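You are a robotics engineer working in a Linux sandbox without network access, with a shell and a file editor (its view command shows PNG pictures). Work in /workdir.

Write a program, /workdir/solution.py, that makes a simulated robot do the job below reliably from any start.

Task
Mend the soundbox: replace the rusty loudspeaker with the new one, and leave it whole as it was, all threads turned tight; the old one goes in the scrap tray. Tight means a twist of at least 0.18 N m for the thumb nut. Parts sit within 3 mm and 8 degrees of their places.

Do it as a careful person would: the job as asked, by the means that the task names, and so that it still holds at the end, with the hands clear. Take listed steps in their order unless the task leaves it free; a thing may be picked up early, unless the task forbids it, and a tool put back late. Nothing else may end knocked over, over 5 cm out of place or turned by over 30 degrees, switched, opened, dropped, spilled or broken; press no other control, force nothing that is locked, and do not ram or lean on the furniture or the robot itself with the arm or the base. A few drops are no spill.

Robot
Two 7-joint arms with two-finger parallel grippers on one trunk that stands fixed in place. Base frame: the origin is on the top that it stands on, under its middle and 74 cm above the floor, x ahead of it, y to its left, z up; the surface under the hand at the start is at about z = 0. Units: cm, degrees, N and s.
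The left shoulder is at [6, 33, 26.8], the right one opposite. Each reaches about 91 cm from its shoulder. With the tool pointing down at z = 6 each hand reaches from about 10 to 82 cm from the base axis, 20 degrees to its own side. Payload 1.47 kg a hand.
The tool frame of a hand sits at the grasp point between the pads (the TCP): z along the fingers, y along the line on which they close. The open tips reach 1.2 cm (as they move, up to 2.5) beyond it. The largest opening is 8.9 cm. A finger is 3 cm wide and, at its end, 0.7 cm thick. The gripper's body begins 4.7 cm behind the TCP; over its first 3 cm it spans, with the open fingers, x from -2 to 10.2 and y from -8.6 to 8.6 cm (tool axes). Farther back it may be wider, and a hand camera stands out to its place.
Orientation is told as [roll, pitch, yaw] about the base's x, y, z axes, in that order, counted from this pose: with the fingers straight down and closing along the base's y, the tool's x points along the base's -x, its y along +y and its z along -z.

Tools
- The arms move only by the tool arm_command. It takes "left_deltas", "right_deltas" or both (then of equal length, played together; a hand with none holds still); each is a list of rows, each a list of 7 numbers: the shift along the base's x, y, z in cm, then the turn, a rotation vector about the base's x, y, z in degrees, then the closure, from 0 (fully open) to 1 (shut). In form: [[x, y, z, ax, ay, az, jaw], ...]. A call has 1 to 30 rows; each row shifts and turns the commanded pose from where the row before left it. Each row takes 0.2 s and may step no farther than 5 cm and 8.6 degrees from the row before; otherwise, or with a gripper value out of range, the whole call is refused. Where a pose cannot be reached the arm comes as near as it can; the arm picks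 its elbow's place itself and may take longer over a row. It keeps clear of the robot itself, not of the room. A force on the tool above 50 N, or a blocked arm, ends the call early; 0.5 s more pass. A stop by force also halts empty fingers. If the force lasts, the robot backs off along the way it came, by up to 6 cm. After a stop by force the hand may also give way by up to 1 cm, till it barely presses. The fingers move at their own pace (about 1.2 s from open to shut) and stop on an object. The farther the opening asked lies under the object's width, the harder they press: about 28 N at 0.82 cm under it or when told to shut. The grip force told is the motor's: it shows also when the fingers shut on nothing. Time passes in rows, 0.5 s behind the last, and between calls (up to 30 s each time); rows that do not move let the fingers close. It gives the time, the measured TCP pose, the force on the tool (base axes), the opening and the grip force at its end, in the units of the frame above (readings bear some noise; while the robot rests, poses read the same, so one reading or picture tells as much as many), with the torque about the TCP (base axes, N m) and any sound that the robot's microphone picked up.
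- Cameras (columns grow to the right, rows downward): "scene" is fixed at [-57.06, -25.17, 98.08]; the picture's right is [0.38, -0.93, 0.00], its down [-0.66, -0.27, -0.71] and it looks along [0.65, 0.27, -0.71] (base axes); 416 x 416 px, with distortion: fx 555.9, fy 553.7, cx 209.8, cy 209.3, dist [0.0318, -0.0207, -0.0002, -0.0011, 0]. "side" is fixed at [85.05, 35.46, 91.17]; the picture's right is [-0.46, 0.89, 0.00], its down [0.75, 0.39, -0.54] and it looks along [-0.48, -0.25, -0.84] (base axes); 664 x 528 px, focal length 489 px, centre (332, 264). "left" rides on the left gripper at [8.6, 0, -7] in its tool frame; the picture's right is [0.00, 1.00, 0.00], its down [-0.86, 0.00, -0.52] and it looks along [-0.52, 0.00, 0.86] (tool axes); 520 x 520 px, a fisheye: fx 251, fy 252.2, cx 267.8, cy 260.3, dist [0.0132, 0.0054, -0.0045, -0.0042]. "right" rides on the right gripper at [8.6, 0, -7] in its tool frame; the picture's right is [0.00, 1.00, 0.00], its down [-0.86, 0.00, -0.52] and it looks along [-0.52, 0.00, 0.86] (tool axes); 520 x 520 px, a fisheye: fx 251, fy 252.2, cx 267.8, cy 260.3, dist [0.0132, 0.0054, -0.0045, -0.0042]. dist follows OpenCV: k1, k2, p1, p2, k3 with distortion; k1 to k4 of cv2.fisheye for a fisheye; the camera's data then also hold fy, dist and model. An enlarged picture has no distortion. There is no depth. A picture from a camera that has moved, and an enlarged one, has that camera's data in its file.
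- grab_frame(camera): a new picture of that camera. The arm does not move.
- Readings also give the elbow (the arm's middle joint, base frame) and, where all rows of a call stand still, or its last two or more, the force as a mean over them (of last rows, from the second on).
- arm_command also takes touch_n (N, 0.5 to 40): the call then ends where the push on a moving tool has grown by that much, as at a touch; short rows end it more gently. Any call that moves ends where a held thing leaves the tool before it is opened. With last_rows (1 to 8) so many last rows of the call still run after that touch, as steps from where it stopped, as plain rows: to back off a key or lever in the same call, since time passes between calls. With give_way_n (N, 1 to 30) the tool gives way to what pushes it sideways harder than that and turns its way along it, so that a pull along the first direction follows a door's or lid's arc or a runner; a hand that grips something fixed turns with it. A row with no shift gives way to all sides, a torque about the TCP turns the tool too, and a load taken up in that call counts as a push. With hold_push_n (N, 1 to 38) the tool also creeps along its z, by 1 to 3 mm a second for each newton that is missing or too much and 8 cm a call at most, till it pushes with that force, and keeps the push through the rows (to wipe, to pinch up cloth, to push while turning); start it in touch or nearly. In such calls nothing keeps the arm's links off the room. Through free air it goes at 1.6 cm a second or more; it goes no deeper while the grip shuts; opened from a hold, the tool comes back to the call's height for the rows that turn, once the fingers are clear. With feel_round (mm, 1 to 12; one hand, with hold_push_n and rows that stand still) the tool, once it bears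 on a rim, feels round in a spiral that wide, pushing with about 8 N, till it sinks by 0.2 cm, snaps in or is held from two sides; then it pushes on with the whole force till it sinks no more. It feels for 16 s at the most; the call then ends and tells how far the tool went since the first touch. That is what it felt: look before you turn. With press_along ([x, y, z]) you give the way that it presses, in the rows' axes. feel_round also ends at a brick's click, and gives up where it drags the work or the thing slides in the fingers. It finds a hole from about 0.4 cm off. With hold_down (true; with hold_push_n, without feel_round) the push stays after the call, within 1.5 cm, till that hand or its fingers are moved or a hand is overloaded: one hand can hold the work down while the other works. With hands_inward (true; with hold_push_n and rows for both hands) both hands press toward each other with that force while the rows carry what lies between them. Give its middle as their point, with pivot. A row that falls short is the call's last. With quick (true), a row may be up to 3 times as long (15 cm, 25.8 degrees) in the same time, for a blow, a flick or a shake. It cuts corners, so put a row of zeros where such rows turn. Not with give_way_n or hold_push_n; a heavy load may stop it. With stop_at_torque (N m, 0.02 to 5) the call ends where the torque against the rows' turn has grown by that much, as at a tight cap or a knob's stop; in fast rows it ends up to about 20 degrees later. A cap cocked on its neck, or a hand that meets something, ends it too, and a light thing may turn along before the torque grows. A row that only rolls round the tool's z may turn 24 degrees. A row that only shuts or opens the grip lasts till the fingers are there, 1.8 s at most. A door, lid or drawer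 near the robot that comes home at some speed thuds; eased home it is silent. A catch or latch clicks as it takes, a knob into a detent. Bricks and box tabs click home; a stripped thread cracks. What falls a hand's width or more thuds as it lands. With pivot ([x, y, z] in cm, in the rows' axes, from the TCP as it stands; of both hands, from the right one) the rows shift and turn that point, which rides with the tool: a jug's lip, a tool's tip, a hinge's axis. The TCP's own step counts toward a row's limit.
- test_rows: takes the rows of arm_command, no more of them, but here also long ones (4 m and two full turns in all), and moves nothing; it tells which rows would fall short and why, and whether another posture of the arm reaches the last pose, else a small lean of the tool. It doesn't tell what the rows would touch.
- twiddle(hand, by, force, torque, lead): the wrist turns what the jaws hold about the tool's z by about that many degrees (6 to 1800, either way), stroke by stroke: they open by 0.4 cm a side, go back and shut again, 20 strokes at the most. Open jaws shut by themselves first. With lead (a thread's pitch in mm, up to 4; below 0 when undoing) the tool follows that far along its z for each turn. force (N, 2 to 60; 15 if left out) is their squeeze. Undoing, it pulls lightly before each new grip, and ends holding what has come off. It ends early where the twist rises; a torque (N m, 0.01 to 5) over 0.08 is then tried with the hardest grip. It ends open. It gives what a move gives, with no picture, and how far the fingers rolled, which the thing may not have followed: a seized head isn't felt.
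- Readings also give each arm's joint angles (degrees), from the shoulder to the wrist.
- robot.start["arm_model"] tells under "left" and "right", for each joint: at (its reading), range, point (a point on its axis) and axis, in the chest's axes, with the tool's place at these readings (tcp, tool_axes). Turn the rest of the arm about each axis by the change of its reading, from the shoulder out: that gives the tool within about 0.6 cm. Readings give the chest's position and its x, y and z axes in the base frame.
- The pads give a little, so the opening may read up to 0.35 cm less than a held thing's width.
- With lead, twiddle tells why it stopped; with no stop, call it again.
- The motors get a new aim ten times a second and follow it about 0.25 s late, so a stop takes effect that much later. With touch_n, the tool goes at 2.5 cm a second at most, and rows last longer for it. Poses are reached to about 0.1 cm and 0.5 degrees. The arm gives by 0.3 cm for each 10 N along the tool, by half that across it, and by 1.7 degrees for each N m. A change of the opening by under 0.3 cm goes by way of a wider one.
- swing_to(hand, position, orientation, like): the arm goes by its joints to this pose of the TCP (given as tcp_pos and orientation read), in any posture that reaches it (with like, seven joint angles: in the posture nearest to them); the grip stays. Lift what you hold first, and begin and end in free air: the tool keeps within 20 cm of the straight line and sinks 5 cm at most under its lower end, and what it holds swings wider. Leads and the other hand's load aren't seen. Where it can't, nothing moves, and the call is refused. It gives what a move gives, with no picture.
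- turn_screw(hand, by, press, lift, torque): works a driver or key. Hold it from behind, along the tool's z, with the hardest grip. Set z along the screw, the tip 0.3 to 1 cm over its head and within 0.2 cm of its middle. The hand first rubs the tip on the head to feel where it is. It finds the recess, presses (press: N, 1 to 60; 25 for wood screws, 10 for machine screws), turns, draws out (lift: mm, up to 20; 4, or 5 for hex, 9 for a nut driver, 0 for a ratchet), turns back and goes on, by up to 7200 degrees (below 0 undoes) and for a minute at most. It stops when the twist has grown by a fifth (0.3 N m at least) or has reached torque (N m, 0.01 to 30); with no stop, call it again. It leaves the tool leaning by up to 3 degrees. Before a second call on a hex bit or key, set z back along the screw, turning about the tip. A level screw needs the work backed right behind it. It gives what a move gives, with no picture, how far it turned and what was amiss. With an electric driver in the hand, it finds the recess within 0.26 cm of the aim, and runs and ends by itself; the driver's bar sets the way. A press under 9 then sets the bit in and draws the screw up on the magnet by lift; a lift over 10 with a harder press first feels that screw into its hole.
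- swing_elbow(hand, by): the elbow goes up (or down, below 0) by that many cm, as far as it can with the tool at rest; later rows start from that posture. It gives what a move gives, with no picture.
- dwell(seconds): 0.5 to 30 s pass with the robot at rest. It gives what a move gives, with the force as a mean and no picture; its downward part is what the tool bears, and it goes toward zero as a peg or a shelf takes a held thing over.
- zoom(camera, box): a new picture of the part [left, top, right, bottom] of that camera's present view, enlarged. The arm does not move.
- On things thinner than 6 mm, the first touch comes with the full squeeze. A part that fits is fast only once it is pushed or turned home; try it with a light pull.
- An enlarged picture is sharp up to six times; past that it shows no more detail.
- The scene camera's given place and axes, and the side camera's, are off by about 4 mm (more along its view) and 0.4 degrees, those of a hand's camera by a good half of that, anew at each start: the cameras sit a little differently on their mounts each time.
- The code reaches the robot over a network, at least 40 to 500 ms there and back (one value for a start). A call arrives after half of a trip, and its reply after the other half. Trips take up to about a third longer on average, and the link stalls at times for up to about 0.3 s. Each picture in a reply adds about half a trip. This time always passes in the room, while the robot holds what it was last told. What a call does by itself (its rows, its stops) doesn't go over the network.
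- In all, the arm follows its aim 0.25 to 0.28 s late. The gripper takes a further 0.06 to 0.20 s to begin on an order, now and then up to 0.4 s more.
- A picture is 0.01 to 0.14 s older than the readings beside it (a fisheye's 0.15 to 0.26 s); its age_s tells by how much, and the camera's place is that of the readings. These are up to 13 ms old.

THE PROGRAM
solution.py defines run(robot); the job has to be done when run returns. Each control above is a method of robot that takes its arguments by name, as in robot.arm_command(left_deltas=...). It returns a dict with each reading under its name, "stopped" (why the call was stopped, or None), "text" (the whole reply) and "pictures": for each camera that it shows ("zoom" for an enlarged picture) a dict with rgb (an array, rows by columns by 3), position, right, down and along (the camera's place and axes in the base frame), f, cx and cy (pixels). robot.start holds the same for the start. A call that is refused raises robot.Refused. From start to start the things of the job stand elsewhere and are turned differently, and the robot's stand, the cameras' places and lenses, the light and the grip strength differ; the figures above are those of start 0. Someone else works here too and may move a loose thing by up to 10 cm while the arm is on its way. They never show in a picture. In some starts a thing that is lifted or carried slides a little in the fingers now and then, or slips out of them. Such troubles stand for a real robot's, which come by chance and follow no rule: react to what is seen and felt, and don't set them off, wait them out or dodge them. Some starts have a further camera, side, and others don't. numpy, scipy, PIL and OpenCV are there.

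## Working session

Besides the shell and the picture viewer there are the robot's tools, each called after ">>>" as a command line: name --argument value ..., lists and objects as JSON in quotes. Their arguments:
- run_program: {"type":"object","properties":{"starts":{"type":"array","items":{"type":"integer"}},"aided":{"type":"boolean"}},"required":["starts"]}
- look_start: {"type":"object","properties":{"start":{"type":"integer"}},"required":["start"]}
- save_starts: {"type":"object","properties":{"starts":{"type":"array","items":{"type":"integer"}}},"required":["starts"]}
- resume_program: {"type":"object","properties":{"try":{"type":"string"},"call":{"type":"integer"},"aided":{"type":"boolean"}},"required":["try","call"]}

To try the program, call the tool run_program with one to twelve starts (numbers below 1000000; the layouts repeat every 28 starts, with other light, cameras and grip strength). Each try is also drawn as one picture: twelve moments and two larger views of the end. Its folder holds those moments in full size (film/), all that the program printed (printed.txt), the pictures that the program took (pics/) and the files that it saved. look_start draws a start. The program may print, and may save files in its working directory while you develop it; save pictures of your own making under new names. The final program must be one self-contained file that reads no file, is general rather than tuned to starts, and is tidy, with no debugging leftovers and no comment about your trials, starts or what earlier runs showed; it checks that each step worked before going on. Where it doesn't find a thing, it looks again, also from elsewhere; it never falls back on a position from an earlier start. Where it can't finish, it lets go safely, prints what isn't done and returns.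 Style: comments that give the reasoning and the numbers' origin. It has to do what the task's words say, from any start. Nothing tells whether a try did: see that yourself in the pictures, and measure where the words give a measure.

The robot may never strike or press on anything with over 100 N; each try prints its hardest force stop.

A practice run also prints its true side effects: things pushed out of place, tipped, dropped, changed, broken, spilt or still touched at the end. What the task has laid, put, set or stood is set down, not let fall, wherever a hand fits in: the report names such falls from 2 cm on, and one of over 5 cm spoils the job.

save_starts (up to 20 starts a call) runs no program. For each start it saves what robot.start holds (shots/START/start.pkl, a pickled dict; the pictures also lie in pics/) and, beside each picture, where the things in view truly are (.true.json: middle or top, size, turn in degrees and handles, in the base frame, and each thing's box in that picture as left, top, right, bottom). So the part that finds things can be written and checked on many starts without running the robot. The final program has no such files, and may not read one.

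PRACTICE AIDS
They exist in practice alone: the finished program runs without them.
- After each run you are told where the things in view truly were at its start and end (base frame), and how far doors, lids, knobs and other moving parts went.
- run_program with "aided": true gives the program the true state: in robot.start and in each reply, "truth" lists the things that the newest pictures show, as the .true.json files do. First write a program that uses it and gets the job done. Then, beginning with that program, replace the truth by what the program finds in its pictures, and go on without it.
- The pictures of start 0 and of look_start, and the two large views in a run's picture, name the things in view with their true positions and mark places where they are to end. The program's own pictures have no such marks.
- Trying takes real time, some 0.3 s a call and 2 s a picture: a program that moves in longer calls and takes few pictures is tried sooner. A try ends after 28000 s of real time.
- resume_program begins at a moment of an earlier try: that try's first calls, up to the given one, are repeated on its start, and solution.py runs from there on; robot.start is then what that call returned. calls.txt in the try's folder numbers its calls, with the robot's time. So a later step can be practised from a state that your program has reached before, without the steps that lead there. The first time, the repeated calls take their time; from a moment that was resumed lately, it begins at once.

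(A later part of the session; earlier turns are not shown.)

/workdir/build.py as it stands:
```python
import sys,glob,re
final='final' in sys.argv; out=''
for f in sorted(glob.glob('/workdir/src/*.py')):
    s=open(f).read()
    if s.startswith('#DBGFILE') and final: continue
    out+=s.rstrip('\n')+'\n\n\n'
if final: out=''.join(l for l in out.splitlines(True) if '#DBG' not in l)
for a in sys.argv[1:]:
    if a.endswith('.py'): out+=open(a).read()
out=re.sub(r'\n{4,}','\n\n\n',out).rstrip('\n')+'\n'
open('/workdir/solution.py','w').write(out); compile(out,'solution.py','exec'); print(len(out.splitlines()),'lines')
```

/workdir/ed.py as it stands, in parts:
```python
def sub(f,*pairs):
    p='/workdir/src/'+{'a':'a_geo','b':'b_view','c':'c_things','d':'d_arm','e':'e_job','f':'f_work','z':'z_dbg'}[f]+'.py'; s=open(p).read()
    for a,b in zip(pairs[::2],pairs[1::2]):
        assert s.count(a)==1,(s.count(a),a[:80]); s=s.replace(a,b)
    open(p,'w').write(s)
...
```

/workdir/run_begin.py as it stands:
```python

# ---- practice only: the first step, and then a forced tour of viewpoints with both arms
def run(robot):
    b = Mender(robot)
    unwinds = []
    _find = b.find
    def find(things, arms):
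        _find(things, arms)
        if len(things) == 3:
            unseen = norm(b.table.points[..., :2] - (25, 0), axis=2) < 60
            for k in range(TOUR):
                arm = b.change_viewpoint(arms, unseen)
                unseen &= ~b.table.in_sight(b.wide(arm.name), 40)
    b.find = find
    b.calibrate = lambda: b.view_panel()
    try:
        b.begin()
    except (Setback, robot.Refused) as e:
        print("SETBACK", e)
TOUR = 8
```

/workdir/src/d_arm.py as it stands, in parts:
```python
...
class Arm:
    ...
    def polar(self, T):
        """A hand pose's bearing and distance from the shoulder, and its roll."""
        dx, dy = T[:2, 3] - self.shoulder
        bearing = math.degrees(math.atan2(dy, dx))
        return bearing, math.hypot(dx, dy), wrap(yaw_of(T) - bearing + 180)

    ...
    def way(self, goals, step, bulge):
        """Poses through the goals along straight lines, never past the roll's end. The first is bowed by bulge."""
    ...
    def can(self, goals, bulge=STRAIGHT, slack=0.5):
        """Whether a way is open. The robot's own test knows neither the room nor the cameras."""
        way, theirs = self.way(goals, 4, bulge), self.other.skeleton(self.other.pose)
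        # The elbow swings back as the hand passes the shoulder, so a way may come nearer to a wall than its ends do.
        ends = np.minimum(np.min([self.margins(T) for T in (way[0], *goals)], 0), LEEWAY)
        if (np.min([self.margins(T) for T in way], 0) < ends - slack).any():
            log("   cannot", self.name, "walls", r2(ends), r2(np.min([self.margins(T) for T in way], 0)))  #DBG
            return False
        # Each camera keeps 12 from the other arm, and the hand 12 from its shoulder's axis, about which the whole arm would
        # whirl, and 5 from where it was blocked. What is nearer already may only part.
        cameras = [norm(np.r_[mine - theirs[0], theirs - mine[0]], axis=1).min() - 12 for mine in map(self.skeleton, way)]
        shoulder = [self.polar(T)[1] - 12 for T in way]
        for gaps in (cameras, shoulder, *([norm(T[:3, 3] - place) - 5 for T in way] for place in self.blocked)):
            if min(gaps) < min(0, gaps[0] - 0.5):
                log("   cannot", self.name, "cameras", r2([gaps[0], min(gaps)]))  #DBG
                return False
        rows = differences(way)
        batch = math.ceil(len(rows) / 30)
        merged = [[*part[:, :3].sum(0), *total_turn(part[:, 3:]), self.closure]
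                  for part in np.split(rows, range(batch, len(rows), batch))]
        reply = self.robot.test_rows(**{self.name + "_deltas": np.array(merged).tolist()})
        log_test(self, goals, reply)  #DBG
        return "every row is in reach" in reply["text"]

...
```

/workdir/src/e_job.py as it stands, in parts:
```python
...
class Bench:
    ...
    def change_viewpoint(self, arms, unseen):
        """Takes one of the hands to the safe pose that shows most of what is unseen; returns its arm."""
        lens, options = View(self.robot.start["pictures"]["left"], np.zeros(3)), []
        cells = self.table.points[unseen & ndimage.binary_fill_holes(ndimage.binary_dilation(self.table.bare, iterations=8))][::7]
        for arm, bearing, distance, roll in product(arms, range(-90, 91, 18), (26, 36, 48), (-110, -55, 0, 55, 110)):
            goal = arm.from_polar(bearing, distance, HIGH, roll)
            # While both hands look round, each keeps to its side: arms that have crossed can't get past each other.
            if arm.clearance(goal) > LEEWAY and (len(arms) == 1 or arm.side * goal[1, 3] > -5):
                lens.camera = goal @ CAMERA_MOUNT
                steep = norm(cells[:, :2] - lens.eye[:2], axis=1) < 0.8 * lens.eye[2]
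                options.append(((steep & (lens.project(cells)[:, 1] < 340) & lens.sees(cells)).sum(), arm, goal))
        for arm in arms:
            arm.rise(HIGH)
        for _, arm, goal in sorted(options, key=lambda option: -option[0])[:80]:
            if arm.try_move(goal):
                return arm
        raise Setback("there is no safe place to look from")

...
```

```bash
cd /workdir && for s in 180 20 132; do echo == $s; grep -v "cannot" runs/057_start$s/log.txt | awk '{k=$2; if (k!=p || $3=="swi") print prev "\n" $0; p=k; prev=$0} END{print prev}' | cut -c1-130 | tail -14; grep cannot runs/057_start$s/log.txt | tail -60 | awk '{print $2,$3}' | sort | uniq -c; grep cannot runs/057_start$s/log.txt | tail -3 | cut -c1-250; done
```

```text
== 180
   fit 3  scrap tray [24.96 -47.33 -0.00] yaw 71.0 tilt 0.0 edges 0.96 col 0.96
   fit 3  scrap tray [24.96 -47.33 -0.00] yaw 71.0 tilt 0.0 edges 0.96 col 0.96
10 r arm 2  [32.71 -49.03 39.04] [-0.2, -0.1, 30.1] F [-0.1, -0.2, 0.4] gap 8.86 e 2 j 7 115  
14 r arm 4  [30.99 -25.01 39.16] [-0.1, 0.1, 87.7] F [0.1, 1.3, -0.1] gap 8.86 e 11 j 20 92  
15 r swi 0  [30.76 -24.94 38.97] [0.0, 0.1, 88.0] F [0.5, -0.4, -0.6] gap 8.86 e 0 j 2 109  
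15 r swi 0  [30.76 -24.94 38.97] [0.0, 0.1, 88.0] F [0.5, -0.4, -0.6] gap 8.86 e 0 j 2 109  
17 l arm 4  [37.87 -2.61 38.90] [0.0, 0.0, 31.0] F [-0.1, 0.3, 0.4] gap 8.88 e 0 j 2 -101  
33 l arm 4  [51.70 18.09 39.00] [0.1, 0.0, -88.0] F [-0.7, 0.0, -1.0] gap 8.88 e 0 j -8 110  
35 r arm 3  [29.24 -23.28 39.10] [0.0, 0.2, 102.6] F [0.6, -0.2, 0.0] gap 8.86 e 1 j 2 99  
94 r arm 4  [51.72 -47.73 38.88] [0.0, -0.2, -87.9] F [0.2, -0.6, 1.3] gap 8.86 e 6 j 8 -144  
96 l arm 3  [51.78 18.10 38.95] [0.1, 0.0, -101.8] F [1.1, 0.2, -0.5] gap 8.88 e 0 j -8 96  
103 l arm 4  [44.77 28.94 39.04] [0.0, -0.1, -91.9] F [0.5, 0.4, 0.2] gap 8.88 e 2 j -15 98  
104 l swi 0  [44.74 28.78 38.99] [-0.1, -0.1, -91.9] F [0.2, 0.0, -0.1] gap 8.88 e -1 j 4 93  
114 l arm 2  [47.97 32.97 48.10] [-0.2, 0.3, -79.9] F [0.1, 0.4, -1.0] gap 8.88 e 0 j 3 100  
     18 right [16.84
     36 right [19.18
      6 right [21.52
   cannot right [19.18 -13.14 19.00] -111 right hand would fall short: row 2, 3, 4, 5, 6, 7, 8, 9, 10, 11, 12, 13, 14, 15, 16, 17, 18, 19, 20, 21, 22, 23, 24, 25 (row 2: the arm would meet the robot's body; short by 1.7 cm and 5.0 degrees; an
   cannot right [19.18 -13.14 19.00] -111 right hand would fall short: row 1, 2, 3, 4, 5, 6, 7, 8, 9, 10, 11, 12, 13, 14, 15, 16 (row 1: the arm would meet the robot's body; short by 7.7 cm and 6.0 degrees; another posture of the arm reaches 
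   cannot right [19.18 -13.14 19.00] -111 right hand would fall short: row 2, 3, 4, 5, 6, 7, 8, 9, 10, 11, 12, 13, 14, 15, 16, 17, 18 (row 2: the arm would meet the robot's body; short by 2.0 cm and 13.0 degrees; another posture of the arm re
== 20
22 r swi 0  [27.95 -20.33 39.00] [0.1, -0.2, 95.7] F [0.3, 0.3, 0.9] gap 8.86 e 1 j 2 113  
30 r arm 4  [17.37 -15.08 38.82] [0.3, -0.3, 127.8] F [-0.1, 0.0, 0.3] gap 8.86 e 6 j 8 99  
31 r swi 0  [17.34 -15.10 38.94] [0.0, 0.2, 127.9] F [0.2, -0.5, 0.8] gap 8.86 e 2 j 2 107  
39 r arm 4  [26.56 -44.39 38.96] [0.2, 0.5, 41.3] F [0.0, -0.2, 0.9] gap 8.86 e -15 j -22 136  
40 r swi 0  [26.50 -44.51 38.94] [-0.1, 0.2, 41.5] F [-0.3, -0.2, -0.2] gap 8.86 e 0 j 1 109  
52 r arm 5  [17.23 -54.91 38.93] [-0.2, 0.2, 61.8] F [0.3, -0.5, 0.4] gap 8.86 e -12 j -19 75  
54 r swi 0  [17.29 -54.91 38.85] [0.0, 0.1, 61.8] F [0.4, -0.1, -0.5] gap 8.86 e 0 j 1 55  
131 r arm 4  [5.97 3.06 39.05] [0.1, -0.3, -144.9] F [0.1, -0.3, 0.3] gap 8.86 e -23 j -46 105  
133 l arm 4  [38.35 0.91 41.34] [-0.2, -0.1, 33.1] F [-0.3, 0.2, 0.0] gap 8.89 e 0 j 4 -102  
143 l arm 4  [40.90 25.12 48.09] [0.1, 0.1, 117.3] F [-0.1, 0.1, -0.3] gap 8.89 e 2 j -13 -46  
144 l swi 0  [40.94 25.17 48.01] [0.1, 0.1, 117.2] F [0.1, 0.4, 0.5] gap 8.89 e 1 j -5 -49  
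145 l arm 4  [39.91 32.82 47.99] [0.1, 0.1, 130.1] F [0.0, 0.1, 0.2] gap 8.89 e 2 j -10 -46  
146 l swi 0  [39.96 32.96 47.99] [0.1, 0.1, 129.9] F [-0.2, -0.7, -0.2] gap 8.89 e 0 j -2 -49  
146 l swi 0  [39.96 32.96 47.99] [0.1, 0.1, 129.9] F [-0.2, -0.7, -0.2] gap 8.89 e 0 j -2 -49  
      6 right [15.17
     36 right [15.44
     18 right [15.71
   cannot right [15.44 -11.80 19.00] -160 right hand would fall short: row 10, 11, 12, 13, 14, 15, 16, 17, 18, 19, 20, 21, 22, 23, 24 (row 10: joint 1, 7 at its end (1 is at the shoulder); short by 0.9 cm and 7.0 degrees; another posture of t
   cannot right [15.44 -11.80 19.00] -160 right hand would fall short: row 9, 10, 11, 12, 13, 14, 15, 16 (row 9: joint 1, 7 at its end (1 is at the shoulder); short by 0.7 cm and 10.0 degrees; another posture of the arm reaches the last pose)
   cannot right [15.44 -11.80 19.00] -160 right hand would fall short: row 11, 12, 13, 14, 15, 16, 17, 18, 19, 20, 21, 22, 23, 24, 25 (row 11: joint 1, 7 at its end (1 is at the shoulder); short by 0.8 cm and 7.0 degrees; another posture of t
== 132
   fit 7  new loudspeaker [15.74 19.45 0.67] yaw 11.2 tilt 10.9 edges 0.91 col 0.47
   fit 7  new loudspeaker [15.74 19.45 0.67] yaw 11.2 tilt 10.9 edges 0.91 col 0.47
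12 r arm 3  [29.31 -34.30 38.98] [-0.2, 0.1, 58.2] F [0.6, -0.7, 0.0] gap 8.87 e 3 j 4 114  
14 r arm 4  [19.77 -23.37 39.05] [0.0, 0.1, 99.5] F [-0.6, 0.5, 0.0] gap 8.87 e 12 j 11 96  
16 r swi 0  [19.91 -23.35 39.01] [0.1, 0.0, 99.4] F [-0.2, 0.3, -0.1] gap 8.87 e 1 j 2 113  
32 r arm 4  [21.38 -43.73 39.01] [0.2, 0.0, 122.1] F [0.2, 0.5, -0.1] gap 8.87 e -23 j -23 67  
34 r swi 0  [21.25 -43.68 38.97] [0.0, 0.1, 122.3] F [-0.2, 0.4, -0.7] gap 8.87 e 0 j 0 23  
80 r arm 4  [5.94 2.87 39.06] [0.0, 0.0, 159.9] F [0.5, 0.2, -0.7] gap 8.87 e -23 j -46 161  
81 l arm 4  [38.19 0.87 41.39] [-0.1, -0.2, 33.1] F [-0.7, 0.0, 0.3] gap 8.89 e 0 j 3 -102  
88 l arm 4  [40.87 19.58 47.82] [0.1, 0.0, 109.1] F [0.2, -0.5, 1.0] gap 8.89 e 1 j -10 -48  
89 l swi 0  [40.93 19.50 47.91] [0.1, -0.1, 109.0] F [-0.4, 0.1, 0.3] gap 8.89 e 1 j -4 -49  
90 l arm 4  [39.45 27.29 48.03] [0.1, 0.1, 119.8] F [-0.2, 0.3, 0.0] gap 8.89 e 1 j -7 -48  
91 l swi 0  [39.47 27.11 48.03] [0.1, 0.0, 119.8] F [-0.6, 0.0, 0.2] gap 8.89 e 0 j 0 -50  
91 l swi 0  [39.47 27.11 48.03] [0.1, 0.0, 119.8] F [-0.6, 0.0, 0.2] gap 8.89 e 0 j 0 -50  
      6 right [15.19
     36 right [15.47
     18 right [15.74
   cannot right [15.47 -11.53 19.00] -160 right hand would fall short: row 3, 4, 5, 6, 7, 8, 9, 10, 11, 12, 13, 14, 15, 16 (row 3: joint 1, 7 at its end (1 is at the shoulder); short by 2.7 cm and 6.0 degrees; another posture of the arm reach
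   cannot right [15.47 -11.53 19.00] -160 right hand would fall short: row 16, 17, 18, 19, 20, 21, 22, 23, 24, 25, 26, 27, 28, 29, 30 (row 16: joint 1, 7 at its end (1 is at the shoulder); short by 0.6 cm and 7.0 degrees; another posture of t
   cannot right [15.47 -11.53 19.00] -160 right hand would fall short: row 3, 4, 5, 6, 7, 8, 9, 10, 11, 12, 13, 14, 15, 16, 17, 18 (row 3: joint 1, 7 at its end (1 is at the shoulder); short by 0.4 cm and 3.0 degrees; another posture of the a
```

```bash
cd /workdir && grep " r " runs/057_start180/log.txt | grep -v cannot | cut -c1-125 | sed 's/F \[[^]]*\]//; s/gap [0-9.]*//' | sed -n '8,70p'; grep cannot runs/057_start180/log.txt | tail -1 | cut -c1-500
```

```text
35 r arm 3  [29.24 -23.28 39.10] [0.0, 0.2, 102.6]   e 1 j 2 99  
36 r arm 4  [26.96 -20.70 38.91] [-0.1, 0.0, 125.1]   e 0 j 1 84  
38 r arm 4  [24.87 -18.31 39.00] [0.3, 0.0, 147.1]   e 1 j 2 69  
39 r arm 4  [22.67 -15.83 39.00] [-0.1, -0.2, 169.9]   e 0 j 1 55  
40 r arm 4  [20.49 -13.28 38.99] [0.4, 0.0, -168.5]   e 1 j 2 41  
42 r arm 4  [18.40 -11.04 38.99] [0.0, 0.0, -146.0]   e 0 j 1 26  
43 r arm 4  [15.95 -8.29 38.85] [-0.2, 0.1, -123.9]   e 0 j 1 11  
45 r arm 4  [13.77 -5.70 39.20] [0.0, 0.0, -101.7]   e 0 j 0 -4  
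46 r arm 4  [11.21 -2.79 38.89] [0.0, 0.0, -79.4]   e 0 j 0 -20  
48 r arm 4  [8.62 -0.09 38.90] [0.0, -0.2, -57.1]   e 0 j 0 -37  
49 r arm 4  [5.98 3.08 39.07] [0.2, 0.2, -35.1]   e -1 j -1 -54  
51 r arm 3  [5.95 1.36 39.09] [0.2, 0.1, -50.0]   e 0 j 1 -40  
52 r arm 4  [5.97 -4.08 39.07] [-0.1, 0.4, -72.2]   e 1 j 3 -20  
54 r arm 4  [5.82 -12.73 38.92] [-0.4, -0.1, -91.4]   e 4 j 5 -6  
55 r arm 2  [5.93 -14.85 38.89] [0.1, 0.1, -94.9]   e 5 j 5 -2  
56 r arm 2  [5.86 -15.42 39.23] [0.1, 0.0, -95.4]   e 5 j 5 -2  
57 r arm 2  [5.86 -15.70 39.06] [-0.1, 0.4, -95.9]   e 5 j 5 -2  
58 r arm 2  [5.94 -16.14 39.05] [0.1, 0.0, -96.4]   e 5 j 5 -2  
59 r arm 2  [5.87 -16.51 39.03] [0.1, 0.0, -96.9]   e 5 j 5 -1  
60 r arm 2  [5.74 -16.86 39.02] [-0.1, 0.4, -96.9]   e 6 j 5 -1  
61 r arm 2  [5.25 -17.32 39.01] [-0.2, 0.0, -96.1]   e 6 j 5 -2  
68 r arm 30  [5.74 -33.87 39.07] [-0.1, -0.2, 51.8]   e 28 j 1 -78  
70 r arm 10  [5.97 -49.57 38.81] [0.0, -0.3, 78.9]   e 24 j 17 -88  
72 r arm 4  [5.88 -55.72 39.18] [0.1, -0.1, 57.2]   e 19 j 17 -70  
73 r arm 4  [6.10 -59.01 39.01] [-0.1, 0.3, 34.9]   e 15 j 13 -53  
79 r arm 3  [8.80 -59.75 38.98] [0.0, 0.1, 49.9]   e 15 j 14 -59  
81 r arm 4  [13.22 -60.72 39.19] [0.1, 0.1, 72.0]   e 15 j 15 -68  
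82 r arm 4  [18.07 -61.30 38.95] [0.3, 0.2, 94.1]   e 15 j 15 -75  
84 r arm 4  [23.51 -60.91 39.12] [0.2, 0.1, 116.5]   e 16 j 18 -80  
85 r arm 4  [28.57 -60.65 38.88] [0.4, 0.2, 138.8]   e 16 j 19 -88  
87 r arm 4  [33.69 -59.05 39.03] [-0.2, 0.1, 160.6]   e 15 j 21 -96  
88 r arm 5  [38.47 -57.24 38.98] [0.0, -0.3, -177.0]   e 14 j 20 -106  
90 r arm 4  [42.52 -55.01 38.98] [0.2, 0.1, -154.6]   e 12 j 17 -117  
91 r arm 4  [46.41 -52.40 39.19] [0.2, -0.1, -132.3]   e 9 j 13 -125  
93 r arm 4  [49.03 -50.22 39.10] [-0.3, -0.2, -110.3]   e 8 j 11 -136  
94 r arm 4  [51.72 -47.73 38.88] [0.0, -0.2, -87.9]   e 6 j 8 -144  
   cannot right [19.18 -13.14 19.00] -111 right hand would fall short: row 2, 3, 4, 5, 6, 7, 8, 9, 10, 11, 12, 13, 14, 15, 16, 17, 18 (row 2: the arm would meet the robot's body; short by 2.0 cm and 13.0 degrees; another posture of the arm re
```

```bash
cd /workdir && cat > /tmp/e3.py <<'EOF'
import sys; sys.path.insert(0,'/workdir')
from ed import *
sub('d', '''        shoulder = [self.polar(T)[1] - 12 for T in way]
''', '''        shoulder = [self.polar((T + U) / 2)[1] - 12 for T, U in zip(way[:1] + way, way + way[-1:])]
''')
sub('e', 'product(arms, range(-90, 91, 18), (26, 36, 48)', 'product(arms, range(-54, 55, 18), (26, 36, 48)')
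EOF
python3 /tmp/e3.py && grep -n "def yaw_of" -A3 src/a_geo.py && python3 build.py run_begin.py
```

```text
43:def yaw_of(T):
44-    return math.degrees(math.atan2(T[1, 0], T[0, 0]))
45-
46-
1728 lines
```

>>> run_program --starts '[180,20,132,11]' --aided true

```text
start 180: the program ran to its end; ended at 116 s after 98 calls; force stops 0; side effects: none; picture: runs/058_start180/film.png
truly, at the start (base frame, cm): speaker panel middle [19.3, -13.2, 4.5], turned -54.0 degrees; new loudspeaker middle [25.6, 21.3, 2.8], turned -110.0 degrees; rear cover middle [19.3, -13.2, 5.7], turned -54.0 degrees; thumb nut middle [15.8, -8.4, 8.0], turned -54.0 degrees; thumb nut middle [22.8, -17.9, 8.0], turned -54.0 degrees; pod scrap top [25.1, -47.2, 0.4], turned -109.0 degrees; leaflet middle [50.9, -8.2, 13.3], turned -95.0 degrees; scrap tray middle [25.1, -47.2, 1.5], turned -109.0 degrees; spares board middle [22.0, 16.0, 0.8], turned -117.0 degrees
truly, at the end (base frame, cm): speaker panel middle [19.3, -13.2, 4.5], turned -54.0 degrees; new loudspeaker middle [25.6, 21.3, 2.8], turned -110.0 degrees; rear cover middle [19.3, -13.2, 5.7], turned -54.0 degrees; thumb nut middle [15.8, -8.4, 8.0], turned -54.0 degrees; thumb nut middle [22.8, -17.9, 8.0], turned -54.0 degrees; pod scrap top [25.1, -47.2, 0.4], turned -109.0 degrees; leaflet middle [50.9, -8.2, 13.3], turned -95.0 degrees; scrap tray middle [25.1, -47.2, 1.5], turned -109.0 degrees; spares board middle [22.0, 16.0, 0.8], turned -117.0 degrees

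start 20: the program ran to its end; ended at 120 s after 98 calls; force stops 0; side effects: none; picture: runs/058_start20/film.png
truly, at the start (base frame, cm): speaker panel middle [15.4, -11.9, 4.5], turned -94.0 degrees; new loudspeaker middle [15.7, 19.6, 2.5], turned -169.0 degrees; rear cover middle [15.4, -11.9, 5.7], turned -94.0 degrees; thumb nut middle [15.8, -6.0, 8.0], turned -94.0 degrees; thumb nut middle [15.0, -17.8, 8.0], turned -94.0 degrees; pod scrap top [22.0, -47.4, 0.4], turned -60.0 degrees; leaflet middle [39.5, -3.7, 13.3], turned -84.0 degrees; scrap tray middle [22.0, -47.4, 1.5], turned -60.0 degrees; spares board middle [11.9, 12.6, 0.8], turned -104.0 degrees
truly, at the end (base frame, cm): speaker panel middle [15.4, -11.9, 4.5], turned -94.0 degrees; new loudspeaker middle [15.7, 19.6, 2.5], turned -169.0 degrees; rear cover middle [15.4, -11.9, 5.7], turned -94.0 degrees; thumb nut middle [15.8, -6.0, 8.0], turned -94.0 degrees; thumb nut middle [15.0, -17.8, 8.0], turned -94.0 degrees; pod scrap top [22.0, -47.4, 0.4], turned -60.0 degrees; leaflet middle [39.5, -3.7, 13.3], turned -84.0 degrees; spares board middle [11.9, 12.6, 0.8], turned -104.0 degrees; scrap tray middle [22.0, -47.4, 1.5], turned -60.0 degrees

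start 132: the program ran to its end; ended at 115 s after 98 calls; force stops 0; side effects: none; picture: runs/058_start132/film.png
truly, at the start (base frame, cm): speaker panel middle [15.4, -11.9, 4.5], turned -94.0 degrees; new loudspeaker middle [15.7, 19.6, 2.5], turned -169.0 degrees; rear cover middle [15.4, -11.9, 5.7], turned -94.0 degrees; thumb nut middle [15.8, -6.0, 8.0], turned -94.0 degrees; thumb nut middle [15.0, -17.8, 8.0], turned -94.0 degrees; pod scrap top [22.0, -47.4, 0.4], turned -60.0 degrees; leaflet middle [39.5, -3.7, 13.3], turned -84.0 degrees; scrap tray middle [22.0, -47.4, 1.5], turned -60.0 degrees
truly, at the end (base frame, cm): speaker panel middle [15.4, -11.9, 4.5], turned -94.0 degrees; new loudspeaker middle [15.7, 19.6, 2.5], turned -169.0 degrees; rear cover middle [15.4, -11.9, 5.7], turned -94.0 degrees; thumb nut middle [15.8, -6.0, 8.0], turned -94.0 degrees; thumb nut middle [15.0, -17.8, 8.0], turned -94.0 degrees; pod scrap top [22.0, -47.4, 0.4], turned -60.0 degrees; leaflet middle [39.5, -3.7, 13.3], turned -84.0 degrees; spares board middle [11.9, 12.6, 0.8], turned -104.0 degrees; scrap tray middle [22.0, -47.4, 1.5], turned -60.0 degrees

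start 11: the program ran to its end; ended at 175 s after 114 calls; force stops 0; side effects: none; picture: runs/058_start11/film.png
truly, at the start (base frame, cm): speaker panel middle [22.2, 20.2, 4.5], turned -166.0 degrees; new loudspeaker middle [46.2, 43.4, 3.2], turned -171.0 degrees; rear cover middle [22.2, 20.2, 5.7], turned -166.0 degrees; thumb nut middle [27.9, 21.6, 8.0], turned -166.0 degrees; thumb nut middle [16.5, 18.7, 8.0], turned -166.0 degrees; pod scrap top [10.1, -10.0, 0.4], turned -137.0 degrees; leaflet middle [50.6, 6.6, 13.3], turned -131.0 degrees; spares board middle [42.7, 42.1, 0.8], turned -146.0 degrees
truly, at the end (base frame, cm): speaker panel middle [22.2, 20.2, 4.5], turned -166.0 degrees; new loudspeaker middle [46.2, 43.4, 3.2], turned -171.0 degrees; rear cover middle [22.2, 20.2, 5.7], turned -166.0 degrees; thumb nut middle [27.9, 21.6, 8.0], turned -166.0 degrees; thumb nut middle [16.5, 18.7, 8.0], turned -166.0 degrees; pod scrap top [10.1, -10.0, 0.4], turned -137.0 degrees; leaflet middle [50.6, 6.6, 13.3], turned -131.0 degrees; scrap tray middle [10.1, -10.0, 1.5], turned -137.0 degrees; spares board middle [42.7, 42.1, 0.8], turned -146.0 degrees
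```

```bash
cd /workdir && python3 build.py && rm -rf keep/src_059 && cp -r src keep/src_059
```

```text
1707 lines
```

>>> run_program --starts '[208,216,174,175,176,177,178,179,181,182,183,184]'

```text
start 208: the program ran to its end; ended at 2139 s after 806 calls; force stops 0; side effects: none; picture: runs/059_start208/film.png
truly, at the start (base frame, cm): speaker panel middle [19.3, -13.2, 4.5], turned -54.0 degrees; new loudspeaker middle [25.6, 21.3, 2.8], turned -110.0 degrees; rear cover middle [19.3, -13.2, 5.7], turned -54.0 degrees; thumb nut middle [15.8, -8.4, 8.0], turned -54.0 degrees; thumb nut middle [22.8, -17.9, 8.0], turned -54.0 degrees; pod scrap top [25.1, -47.2, 0.4], turned -109.0 degrees; leaflet middle [50.9, -8.2, 13.3], turned -95.0 degrees; scrap tray middle [25.1, -47.2, 1.5], turned -109.0 degrees; spares board middle [22.0, 16.0, 0.8], turned -117.0 degrees
truly, at the end (base frame, cm): speaker panel middle [18.9, -13.5, 4.5], turned -55.0 degrees; new loudspeaker middle [18.9, -13.5, 4.3], turned -54.0 degrees; rear cover middle [18.9, -13.5, 5.7], turned -55.0 degrees; thumb nut middle [15.5, -8.7, 8.0], turned -151.0 degrees; thumb nut middle [22.3, -18.3, 8.0], turned -147.0 degrees; rusty loudspeaker middle [25.0, -47.3, 2.0], turned 71.0 degrees; pod scrap top [25.1, -47.2, 0.4], turned -109.0 degrees; leaflet middle [50.9, -8.2, 13.3], turned -95.0 degrees; scrap tray middle [25.1, -47.2, 1.5], turned -109.0 degrees; spares board middle [22.0, 16.0, 0.8], turned -117.0 degrees
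Trying to take off the thumb nut: the right arm was stopped: stopped in row 17 (right hand): the held thing left the tool; the commanded pose is now the measured one.
Trying to take off the clamp strap: the right arm was stopped: stopped in row 9 (right hand): the held thing left the tool; the commanded pose is now the measured one.
Trying to fit the thumb nut: the thumb nut has fallen over.
The soundbox is mended.

start 216: the program ran to its end; ended at 1181 s after 2955 calls; force stops 0; side effects: none; picture: runs/059_start216/film.png
truly, at the start (base frame, cm): speaker panel middle [15.4, -11.9, 4.5], turned -94.0 degrees; new loudspeaker middle [15.7, 19.6, 2.5], turned -169.0 degrees; rear cover middle [15.4, -11.9, 5.7], turned -94.0 degrees; thumb nut middle [15.8, -6.0, 8.0], turned -94.0 degrees; thumb nut middle [15.0, -17.8, 8.0], turned -94.0 degrees; pod scrap top [22.0, -47.4, 0.4], turned -60.0 degrees; leaflet middle [39.5, -3.7, 13.3], turned -84.0 degrees; scrap tray middle [22.0, -47.4, 1.5], turned -60.0 degrees
truly, at the end (base frame, cm): speaker panel middle [15.3, -12.0, 4.5], turned -95.0 degrees; new loudspeaker middle [15.7, 19.6, 2.5], turned -169.0 degrees; clamp strap middle [17.9, 27.9, 0.6], turned -161.0 degrees; rear cover middle [40.1, -58.1, 2.9], turned -156.0 degrees; thumb nut middle [42.1, -68.0, 0.8], turned 92.0 degrees; thumb nut middle [14.0, -66.0, 0.8], turned 81.0 degrees; rusty loudspeaker middle [22.0, -47.4, 2.0], turned 121.0 degrees; pod scrap top [22.0, -47.4, 0.4], turned -60.0 degrees; scrap tray middle [22.0, -47.4, 1.5], turned -60.0 degrees; leaflet middle [39.5, -3.7, 13.3], turned -84.0 degrees
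truly, parts that move: cooker lid turns from 0 (shut) to 95 (open) degrees: -0 at the start, -0 to -0 on the way, -0 at the end
Trying to take off the thumb nut: the right arm was stopped: stopped in row 14 (right hand): the held thing left the tool; the commanded pose is now the measured one.
Trying to fit the new loudspeaker: the place is out of reach.
Trying to fit the new loudspeaker: the place is out of reach.
Trying to fit the new loudspeaker: the place is out of reach.
Trying to fit the new loudspeaker: the place is out of reach.
Trying to fit the new loudspeaker: the place is out of reach.
Trying to fit the new loudspeaker: the place is out of reach.
Trying to fit the new loudspeaker: the place is out of reach.
Trying to fit the new loudspeaker: the place is out of reach.
Trying to fit the new loudspeaker: the place is out of reach.
Trying to fit the new loudspeaker: the place is out of reach.
Trying to fit the new loudspeaker: the place is out of reach.
Trying to fit the new loudspeaker: the place is out of reach.
Not done: fit the new loudspeaker; fit the clamp strap; fit the rear cover; fit the thumb nut; fit the thumb nut.

start 174: the program ran to its end; ended at 1810 s after 612 calls; force stops 0; side effects: none; picture: runs/059_start174/film.png
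truly, at the start (base frame, cm): speaker panel middle [33.5, 15.2, 4.5], turned -164.0 degrees; new loudspeaker middle [55.3, 38.2, 2.7], turned -9.0 degrees; rear cover middle [33.5, 15.2, 5.7], turned -164.0 degrees; thumb nut middle [39.2, 16.8, 8.0], turned -164.0 degrees; thumb nut middle [27.9, 13.6, 8.0], turned -164.0 degrees; pod scrap top [18.1, -8.7, 0.4], turned -155.0 degrees; spares board middle [48.4, 34.7, 0.8], turned -126.0 degrees; leaflet middle [60.9, -0.5, 13.3], turned -139.0 degrees; scrap tray middle [18.1, -8.7, 1.5], turned -155.0 degrees
truly, at the end (base frame, cm): speaker panel middle [33.2, 15.7, 4.5], turned -163.0 degrees; new loudspeaker middle [33.2, 15.8, 4.3], turned -162.0 degrees; clamp strap middle [33.1, 15.8, 6.4], turned -163.0 degrees; rear cover middle [33.2, 15.8, 5.7], turned -163.0 degrees; thumb nut middle [38.8, 17.5, 8.0], turned 117.0 degrees; thumb nut middle [27.5, 14.0, 8.0], turned 97.0 degrees; rusty loudspeaker middle [18.0, -8.8, 2.0], turned 25.0 degrees; pod scrap top [18.1, -8.7, 0.4], turned -155.0 degrees; scrap tray middle [18.1, -8.7, 1.5], turned -155.0 degrees; leaflet middle [60.9, -0.5, 13.3], turned -139.0 degrees; spares board middle [48.4, 34.7, 0.8], turned -126.0 degrees
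The soundbox is mended.

start 175: the program ran to its end; ended at 1919 s after 597 calls; force stops 0; side effects: none; picture: runs/059_start175/film.png
truly, at the start (base frame, cm): speaker panel middle [22.1, 15.3, 4.5], turned -141.0 degrees; new loudspeaker middle [42.8, 25.1, 2.0], turned -139.0 degrees; rear cover middle [22.1, 15.3, 5.7], turned -141.0 degrees; thumb nut middle [26.6, 19.0, 8.0], turned -141.0 degrees; thumb nut middle [17.5, 11.5, 8.0], turned -141.0 degrees; pod scrap top [9.2, -11.4, 0.4], turned -148.0 degrees; leaflet middle [50.6, -3.2, 13.3], turned -139.0 degrees; spares board middle [43.8, 34.8, 0.8], turned -149.0 degrees
truly, at the end (base frame, cm): speaker panel middle [21.7, 15.6, 4.5], turned -142.0 degrees; new loudspeaker middle [21.6, 15.6, 4.3], turned -142.0 degrees; clamp strap middle [21.7, 15.7, 6.4], turned -142.0 degrees; rear cover middle [21.7, 15.6, 5.7], turned -142.0 degrees; thumb nut middle [26.3, 19.3, 8.0], turned 119.0 degrees; thumb nut middle [17.1, 12.0, 8.0], turned -38.0 degrees; rusty loudspeaker middle [9.2, -11.3, 2.0], turned 31.0 degrees; pod scrap top [9.2, -11.4, 0.4], turned -148.0 degrees; scrap tray middle [9.2, -11.4, 1.5], turned -148.0 degrees; leaflet middle [50.6, -3.2, 13.3], turned -139.0 degrees; spares board middle [43.8, 34.8, 0.8], turned -149.0 degrees
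The soundbox is mended.

start 176: the program ran to its end; ended at 1870 s after 594 calls; force stops 0; side effects: none; picture: runs/059_start176/film.png
truly, at the start (base frame, cm): speaker panel middle [34.7, 17.4, 4.5], turned -137.0 degrees; new loudspeaker middle [47.2, 10.9, 1.6], turned -145.0 degrees; rear cover middle [34.7, 17.4, 5.7], turned -137.0 degrees; thumb nut middle [39.0, 21.5, 8.0], turned -137.0 degrees; thumb nut middle [30.4, 13.4, 8.0], turned -137.0 degrees; pod scrap top [18.3, -9.2, 0.4], turned -155.0 degrees; leaflet middle [54.2, -8.8, 13.3], turned -136.0 degrees; spares board middle [51.5, 33.9, 0.8], turned -136.0 degrees; scrap tray middle [18.3, -9.2, 1.5], turned -155.0 degrees
truly, at the end (base frame, cm): speaker panel middle [34.3, 17.7, 4.5], turned -137.0 degrees; new loudspeaker middle [34.3, 17.7, 4.3], turned -137.0 degrees; clamp strap middle [34.3, 17.6, 6.4], turned -137.0 degrees; rear cover middle [34.3, 17.6, 5.7], turned -137.0 degrees; thumb nut middle [38.6, 21.7, 8.0], turned 136.0 degrees; thumb nut middle [30.0, 13.6, 8.0], turned 114.0 degrees; rusty loudspeaker middle [18.3, -9.2, 2.0], turned 25.0 degrees; pod scrap top [18.3, -9.2, 0.4], turned -155.0 degrees; leaflet middle [54.2, -8.8, 13.3], turned -136.0 degrees; scrap tray middle [18.3, -9.2, 1.5], turned -155.0 degrees; spares board middle [51.5, 33.9, 0.8], turned -136.0 degrees
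The soundbox is mended.

start 177: the program ran to its end; ended at 1974 s after 7900 calls; force stops 0; side effects: none; picture: runs/059_start177/film.png
truly, at the start (base frame, cm): speaker panel middle [22.9, 17.9, 4.5], turned -160.0 degrees; new loudspeaker middle [47.1, 43.2, 2.6], turned 35.0 degrees; rear cover middle [22.9, 17.9, 5.7], turned -160.0 degrees; thumb nut middle [28.5, 19.9, 8.0], turned -160.0 degrees; thumb nut middle [17.4, 15.9, 8.0], turned -160.0 degrees; pod scrap top [14.0, -10.8, 0.4], turned -129.0 degrees; leaflet middle [49.3, -4.1, 13.3], turned -132.0 degrees; spares board middle [41.1, 36.5, 0.8], turned -162.0 degrees; scrap tray middle [14.0, -10.8, 1.5], turned -129.0 degrees
truly, at the end (base frame, cm): speaker panel middle [22.6, 18.2, 4.5], turned -161.0 degrees; new loudspeaker middle [47.1, 43.2, 2.6], turned 35.0 degrees; clamp strap middle [60.0, 32.0, 0.6], turned 179.0 degrees; rear cover middle [32.0, 54.0, 2.9], turned 159.0 degrees; thumb nut middle [44.1, 21.9, 0.8], turned 165.0 degrees; thumb nut middle [26.0, 45.9, 0.8], turned -124.0 degrees; rusty loudspeaker middle [30.1, 5.9, 1.6], turned -168.0 degrees; pod scrap top [14.0, -10.8, 0.4], turned -129.0 degrees; leaflet middle [49.3, -4.1, 13.3], turned -132.0 degrees; scrap tray middle [14.0, -10.8, 1.5], turned -129.0 degrees; spares board middle [41.1, 36.5, 0.8], turned -162.0 degrees
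Trying to scrap the rusty loudspeaker: the place is out of reach.
Trying to scrap the rusty loudspeaker: the place is out of reach.
Trying to scrap the rusty loudspeaker: the place is out of reach.
Trying to scrap the rusty loudspeaker: the place is out of reach.
Trying to scrap the rusty loudspeaker: the place is out of reach.
Trying to scrap the rusty loudspeaker: the place is out of reach.
Trying to scrap the rusty loudspeaker: the place is out of reach.
Trying to scrap the rusty loudspeaker: the place is out of reach.
Trying to scrap the rusty loudspeaker: the place is out of reach.
Trying to scrap the rusty loudspeaker: the place is out of reach.
Trying to scrap the rusty loudspeaker: the place is out of reach.
Trying to scrap the rusty loudspeaker: the place is out of reach.
Not done: scrap the rusty loudspeaker; fit the new loudspeaker; fit the clamp strap; fit the rear cover; fit the thumb nut; fit the thumb nut.

start 178: the program ran to its end; ended at 1818 s after 608 calls; force stops 0; side effects: none; picture: runs/059_start178/film.png
truly, at the start (base frame, cm): speaker panel middle [38.1, 16.0, 4.5], turned -62.0 degrees; new loudspeaker middle [39.5, 41.0, 2.0], turned -98.0 degrees; rear cover middle [38.1, 16.0, 5.7], turned -62.0 degrees; thumb nut middle [35.3, 21.2, 8.0], turned -62.0 degrees; thumb nut middle [40.9, 10.8, 8.0], turned -62.0 degrees; pod scrap top [48.1, -15.2, 0.4], turned -120.0 degrees; scrap tray middle [48.1, -15.2, 1.5], turned -120.0 degrees; spares board middle [33.1, 45.8, 0.8], turned -108.0 degrees; leaflet middle [61.7, 24.8, 13.3], turned -92.0 degrees
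truly, at the end (base frame, cm): speaker panel middle [37.8, 16.0, 4.5], turned -62.0 degrees; new loudspeaker middle [37.8, 15.9, 4.3], turned -62.0 degrees; clamp strap middle [37.8, 16.0, 6.4], turned -62.0 degrees; rear cover middle [37.8, 15.9, 5.7], turned -62.0 degrees; thumb nut middle [35.0, 21.2, 8.0], turned 123.0 degrees; thumb nut middle [40.6, 10.8, 8.0], turned 106.0 degrees; rusty loudspeaker middle [48.0, -15.2, 2.0], turned -120.0 degrees; pod scrap top [48.1, -15.2, 0.4], turned -120.0 degrees; leaflet middle [61.7, 24.8, 13.3], turned -92.0 degrees; spares board middle [33.1, 45.8, 0.8], turned -108.0 degrees
Trying to take off the thumb nut: the left arm was stopped: stopped in row 17 (left hand): the held thing left the tool; the commanded pose is now the measured one.
The soundbox is mended.

start 179: the program ran to its end; ended at 2231 s after 632 calls; force stops 0; side effects: none; picture: runs/059_start179/film.png
truly, at the start (base frame, cm): speaker panel middle [22.2, 20.2, 4.5], turned -166.0 degrees; new loudspeaker middle [46.2, 43.4, 3.2], turned -171.0 degrees; rear cover middle [22.2, 20.2, 5.7], turned -166.0 degrees; thumb nut middle [27.9, 21.6, 8.0], turned -166.0 degrees; thumb nut middle [16.5, 18.7, 8.0], turned -166.0 degrees; pod scrap top [10.1, -10.0, 0.4], turned -137.0 degrees; leaflet middle [50.6, 6.6, 13.3], turned -131.0 degrees; spares board middle [42.7, 42.1, 0.8], turned -146.0 degrees
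truly, at the end (base frame, cm): speaker panel middle [22.0, 20.5, 4.5], turned -165.0 degrees; clamp strap middle [22.0, 20.5, 6.4], turned -166.0 degrees; rear cover middle [22.0, 20.6, 5.7], turned -165.0 degrees; thumb nut middle [27.7, 22.0, 8.0], turned 104.0 degrees; thumb nut middle [16.3, 19.0, 8.0], turned 78.0 degrees; rusty loudspeaker middle [10.2, -10.0, 2.0], turned 43.0 degrees; pod scrap top [10.1, -10.0, 0.4], turned -137.0 degrees; leaflet middle [50.6, 6.6, 13.3], turned -131.0 degrees; scrap tray middle [10.1, -10.0, 1.5], turned -137.0 degrees; spares board middle [42.7, 42.1, 0.8], turned -146.0 degrees
The soundbox is mended.

start 181: the program ran to its end; ended at 1988 s after 647 calls; force stops 0; side effects: none; picture: runs/059_start181/film.png
truly, at the start (base frame, cm): speaker panel middle [35.8, 15.8, 4.5], turned -169.0 degrees; new loudspeaker middle [56.8, 38.2, 2.9], turned 13.0 degrees; rear cover middle [35.8, 15.8, 5.7], turned -169.0 degrees; thumb nut middle [41.6, 17.0, 8.0], turned -169.0 degrees; thumb nut middle [30.1, 14.7, 8.0], turned -169.0 degrees; pod scrap top [15.9, -10.7, 0.4], turned -157.0 degrees; leaflet middle [61.5, 0.0, 13.3], turned -135.0 degrees; spares board middle [50.2, 35.8, 0.8], turned -115.0 degrees; scrap tray middle [15.9, -10.7, 1.5], turned -157.0 degrees
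truly, at the end (base frame, cm): speaker panel middle [35.7, 16.1, 4.5], turned -168.0 degrees; new loudspeaker middle [35.6, 16.1, 4.3], turned -168.0 degrees; clamp strap middle [35.7, 16.1, 6.4], turned -168.0 degrees; rear cover middle [35.6, 16.1, 5.7], turned -168.0 degrees; thumb nut middle [41.4, 17.3, 8.0], turned 99.0 degrees; thumb nut middle [29.9, 14.9, 8.0], turned 84.0 degrees; rusty loudspeaker middle [15.9, -10.9, 2.0], turned 24.0 degrees; pod scrap top [15.9, -10.7, 0.4], turned -157.0 degrees; leaflet middle [61.5, 0.0, 13.3], turned -135.0 degrees; spares board middle [50.2, 35.8, 0.8], turned -115.0 degrees; scrap tray middle [15.9, -10.7, 1.5], turned -157.0 degrees
The soundbox is mended.

start 182: the program ran to its end; ended at 1986 s after 585 calls; force stops 0; side effects: none; picture: runs/059_start182/film.png
truly, at the start (base frame, cm): speaker panel middle [21.3, 18.9, 4.5], turned -158.0 degrees; new loudspeaker middle [50.2, 29.5, 2.1], turned -156.0 degrees; rear cover middle [21.3, 18.9, 5.7], turned -158.0 degrees; thumb nut middle [26.7, 21.1, 8.0], turned -158.0 degrees; thumb nut middle [15.8, 16.6, 8.0], turned -158.0 degrees; pod scrap top [12.0, -13.2, 0.4], turned -155.0 degrees; leaflet middle [48.7, 3.7, 13.3], turned -136.0 degrees; spares board middle [45.1, 37.7, 0.8], turned -105.0 degrees
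truly, at the end (base frame, cm): speaker panel middle [21.0, 19.2, 4.5], turned -158.0 degrees; new loudspeaker middle [20.9, 19.2, 4.3], turned -158.0 degrees; rear cover middle [21.0, 19.3, 5.7], turned -158.0 degrees; thumb nut middle [26.4, 21.5, 8.0], turned 115.0 degrees; thumb nut middle [15.5, 17.0, 8.0], turned -86.0 degrees; rusty loudspeaker middle [11.9, -13.2, 2.0], turned 25.0 degrees; pod scrap top [12.0, -13.2, 0.4], turned -155.0 degrees; leaflet middle [48.7, 3.7, 13.3], turned -136.0 degrees; scrap tray middle [12.0, -13.2, 1.5], turned -155.0 degrees
Trying to scrap the rusty loudspeaker: the left arm was stopped: stopped in row 2 (left hand): the held thing left the tool; the commanded pose is now the measured one.
The soundbox is mended.

start 183: the program ran to its end; ended at 1752 s after 579 calls; force stops 0; side effects: none; picture: runs/059_start183/film.png
truly, at the start (base frame, cm): speaker panel middle [32.3, 16.6, 4.5], turned -142.0 degrees; new loudspeaker middle [58.0, 41.7, 2.4], turned 160.0 degrees; rear cover middle [32.3, 16.6, 5.7], turned -142.0 degrees; thumb nut middle [37.0, 20.2, 8.0], turned -142.0 degrees; thumb nut middle [27.7, 12.9, 8.0], turned -142.0 degrees; pod scrap top [15.0, -8.3, 0.4], turned -131.0 degrees; leaflet middle [50.4, -10.4, 13.3], turned -131.0 degrees; spares board middle [50.6, 35.7, 0.8], turned -157.0 degrees; scrap tray middle [15.0, -8.3, 1.5], turned -131.0 degrees
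truly, at the end (base frame, cm): speaker panel middle [32.0, 16.9, 4.5], turned -143.0 degrees; new loudspeaker middle [32.0, 16.8, 4.3], turned -143.0 degrees; clamp strap middle [31.9, 16.8, 6.4], turned -143.0 degrees; rear cover middle [31.9, 16.9, 5.7], turned -143.0 degrees; thumb nut middle [36.7, 20.4, 8.0], turned 138.0 degrees; thumb nut middle [27.3, 13.3, 8.0], turned 100.0 degrees; rusty loudspeaker middle [15.0, -8.4, 2.0], turned 49.0 degrees; pod scrap top [15.0, -8.3, 0.4], turned -131.0 degrees; leaflet middle [50.4, -10.4, 13.3], turned -131.0 degrees; scrap tray middle [15.0, -8.3, 1.5], turned -131.0 degrees; spares board middle [50.6, 35.7, 0.8], turned -157.0 degrees
The soundbox is mended.

start 184: the program ran to its end; ended at 2071 s after 647 calls; force stops 0; side effects: none; picture: runs/059_start184/film.png
truly, at the start (base frame, cm): speaker panel middle [42.1, 7.2, 4.5], turned -135.0 degrees; new loudspeaker middle [58.5, 31.0, 1.6], turned 40.0 degrees; rear cover middle [42.1, 7.2, 5.7], turned -135.0 degrees; thumb nut middle [46.2, 11.4, 8.0], turned -135.0 degrees; thumb nut middle [38.0, 3.0, 8.0], turned -135.0 degrees; pod scrap top [21.3, -7.4, 0.4], turned -144.0 degrees; leaflet middle [56.0, -5.9, 13.3], turned -133.0 degrees; spares board middle [42.4, 33.3, 0.8], turned -107.0 degrees; scrap tray middle [21.3, -7.4, 1.5], turned -144.0 degrees
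truly, at the end (base frame, cm): speaker panel middle [41.7, 7.6, 4.5], turned -133.0 degrees; new loudspeaker middle [41.6, 7.6, 4.3], turned -133.0 degrees; rear cover middle [41.7, 7.6, 5.7], turned -134.0 degrees; thumb nut middle [45.7, 11.9, 8.0], turned 153.0 degrees; thumb nut middle [37.7, 3.3, 8.0], turned -52.0 degrees; rusty loudspeaker middle [21.3, -7.5, 2.0], turned 36.0 degrees; pod scrap top [21.3, -7.4, 0.4], turned -144.0 degrees; leaflet middle [56.0, -5.9, 13.3], turned -133.0 degrees; scrap tray middle [21.3, -7.4, 1.5], turned -144.0 degrees; spares board middle [42.4, 33.3, 0.8], turned -107.0 degrees
Trying to fit the thumb nut: the left arm was stopped: stopped in row 9 (left hand): the held thing left the tool; the commanded pose is now the measured one.
The soundbox is mended.
```

```bash
cd /workdir; for s in 216 177; do echo == $s; n=$(grep -n SETBACK runs/059_start$s/log.txt | grep "out of reach" | head -1 | cut -d: -f1); head -$n runs/059_start$s/log.txt | grep -v cannot | tail -16 | cut -c1-170 | sed 's/F \[[^]]*\]//'; head -$n runs/059_start$s/log.txt | tac | awk '/cannot/{print; c++} /STEP/{exit}' | tac > /tmp/c$s.txt; wc -l < /tmp/c$s.txt; awk '{print $2,($3=="walls"||$3=="cameras")?$3:"test"}' /tmp/c$s.txt | sort | uniq -c; ls runs/059_start$s/*.pk; done
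```

```text
== 216
   fit 43  scrap tray [21.97 -47.36 -0.08] yaw 120.3 tilt 0.1 edges 0.99 col 0.81
874 r arm 5  [21.76 -47.41 15.76] [-0.1, 0.0, 120.1]  gap 3.58 e -18 j -37 48  
   fit 44 held rusty loudspeaker [21.77 -47.37 11.28] yaw -57.8 tilt 0.2 edges 0.93 col 0.00
   held [0.03 -0.02 -4.48 0.15 0.15 -178.00]
880 r arm 23 {'touch_n': 4} [22.05 -47.53 5.66] [-0.3, 0.1, 118.3]  gap 3.58 e -15 j -54 52  
882 r arm 12 {'touch_n': 2.5} [21.99 -47.40 4.92] [-0.3, 0.1, 118.3]  gap 3.58 e -15 j -56 53 stopped in row 11 (right hand): the force on the tool chan
884 r arm 1  [21.99 -47.40 4.91] [-0.3, 0.1, 118.3]  gap 5.16 e -15 j -56 53  
885 r arm 4  [21.95 -47.25 14.79] [-0.4, 0.2, 118.3]  gap 5.16 e -17 j -38 50  
   fit 45  rusty loudspeaker [21.91 -47.28 0.35] yaw -59.5 tilt 0.5 edges 0.93 col 0.97
887 r arm 3  [21.87 -47.62 21.37] [-0.3, 0.2, 118.4]  gap 5.16 e -19 j -31 50  
   fit 46  scrap tray [21.98 -47.31 -0.13] yaw 120.3 tilt 0.2 edges 0.96 col 0.93
STEP fit the new loudspeaker
888 l arm 2  [38.17 6.04 48.00] [0.0, 0.1, 140.0]  gap 8.88 e 0 j 2 0  
892 r arm 8  [21.89 -47.45 39.16] [-0.3, 0.1, 118.4]  gap 5.16 e -17 j -21 48  
894 r swi 0  [24.48 -49.87 39.17] [0.0, 0.1, 118.5]  gap 5.16 e -1 j -1 20  
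SETBACK the place is out of reach
456
     40 right cameras
    173 right test
    243 right walls
runs/059_start216/state351.pk
runs/059_start216/state894.pk
runs/059_start216/state919.pk
== 177
959 l arm 11 {'touch_n': 5} [22.55 18.12 9.55] [-0.1, 0.1, -161.2]  gap 5.38 e -12 j 36 37  
   fit 38  rusty loudspeaker [22.59 18.18 2.79] yaw 18.8 tilt 0.1 edges 0.91 col 0.77
962 l arm 11 {'touch_n': 5} [22.58 18.18 7.12] [0.3, 0.0, -161.2]  gap 5.38 e -10 j 38 36  
964 l arm 2  [22.59 18.16 7.13] [-0.1, 0.0, -161.2]  gap 5.38 e -11 j 39 37  
965 l arm 1  [22.58 18.16 7.13] [-0.2, 0.0, -161.2]  gap 3.61 e -11 j 39 37  
969 l arm 4 {'touch_n': 10} [22.62 18.26 15.83] [-0.1, 0.1, -161.2]  gap 3.61 e -13 j 29 38  
   fit 39 held rusty loudspeaker [22.63 18.28 11.49] yaw 18.8 tilt 0.1 edges 0.95 col 0.00
   held [-0.00 -0.00 -4.34 0.22 0.34 -179.97]
970 l arm 1  [22.58 18.25 16.83] [-0.1, 0.0, -161.2]  gap 3.61 e -13 j 28 38  
976 l arm 22  [20.39 -2.68 16.80] [-0.2, 0.4, 51.3]  gap 3.61 e -1 j 10 -63  
   fit 40  scrap tray [16.69 -7.44 -0.07] yaw 50.9 tilt 0.1 edges 0.36 col 0.51
   fit 41  scrap tray [13.94 -10.82 -0.09] yaw 50.9 tilt 0.2 edges 0.98 col 0.71
984 r arm 2  [5.97 9.02 48.02] [0.2, -0.1, 9.7]  gap 8.9 e 1 j 25 -101  
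1042 l arm 9  [20.32 -2.69 39.01] [-0.1, 0.2, 51.3]  gap 3.61 e -2 j 10 -64  
1042 l swi 0  [19.22 0.09 39.02] [-0.1, 0.0, 51.3]  gap 3.61 e 0 j 1 -61  
SETBACK the place is out of reach
1091
    264 left cameras
    800 left test
     18 right cameras
      9 right walls
runs/059_start177/state1042.pk
runs/059_start177/state1121.pk
```

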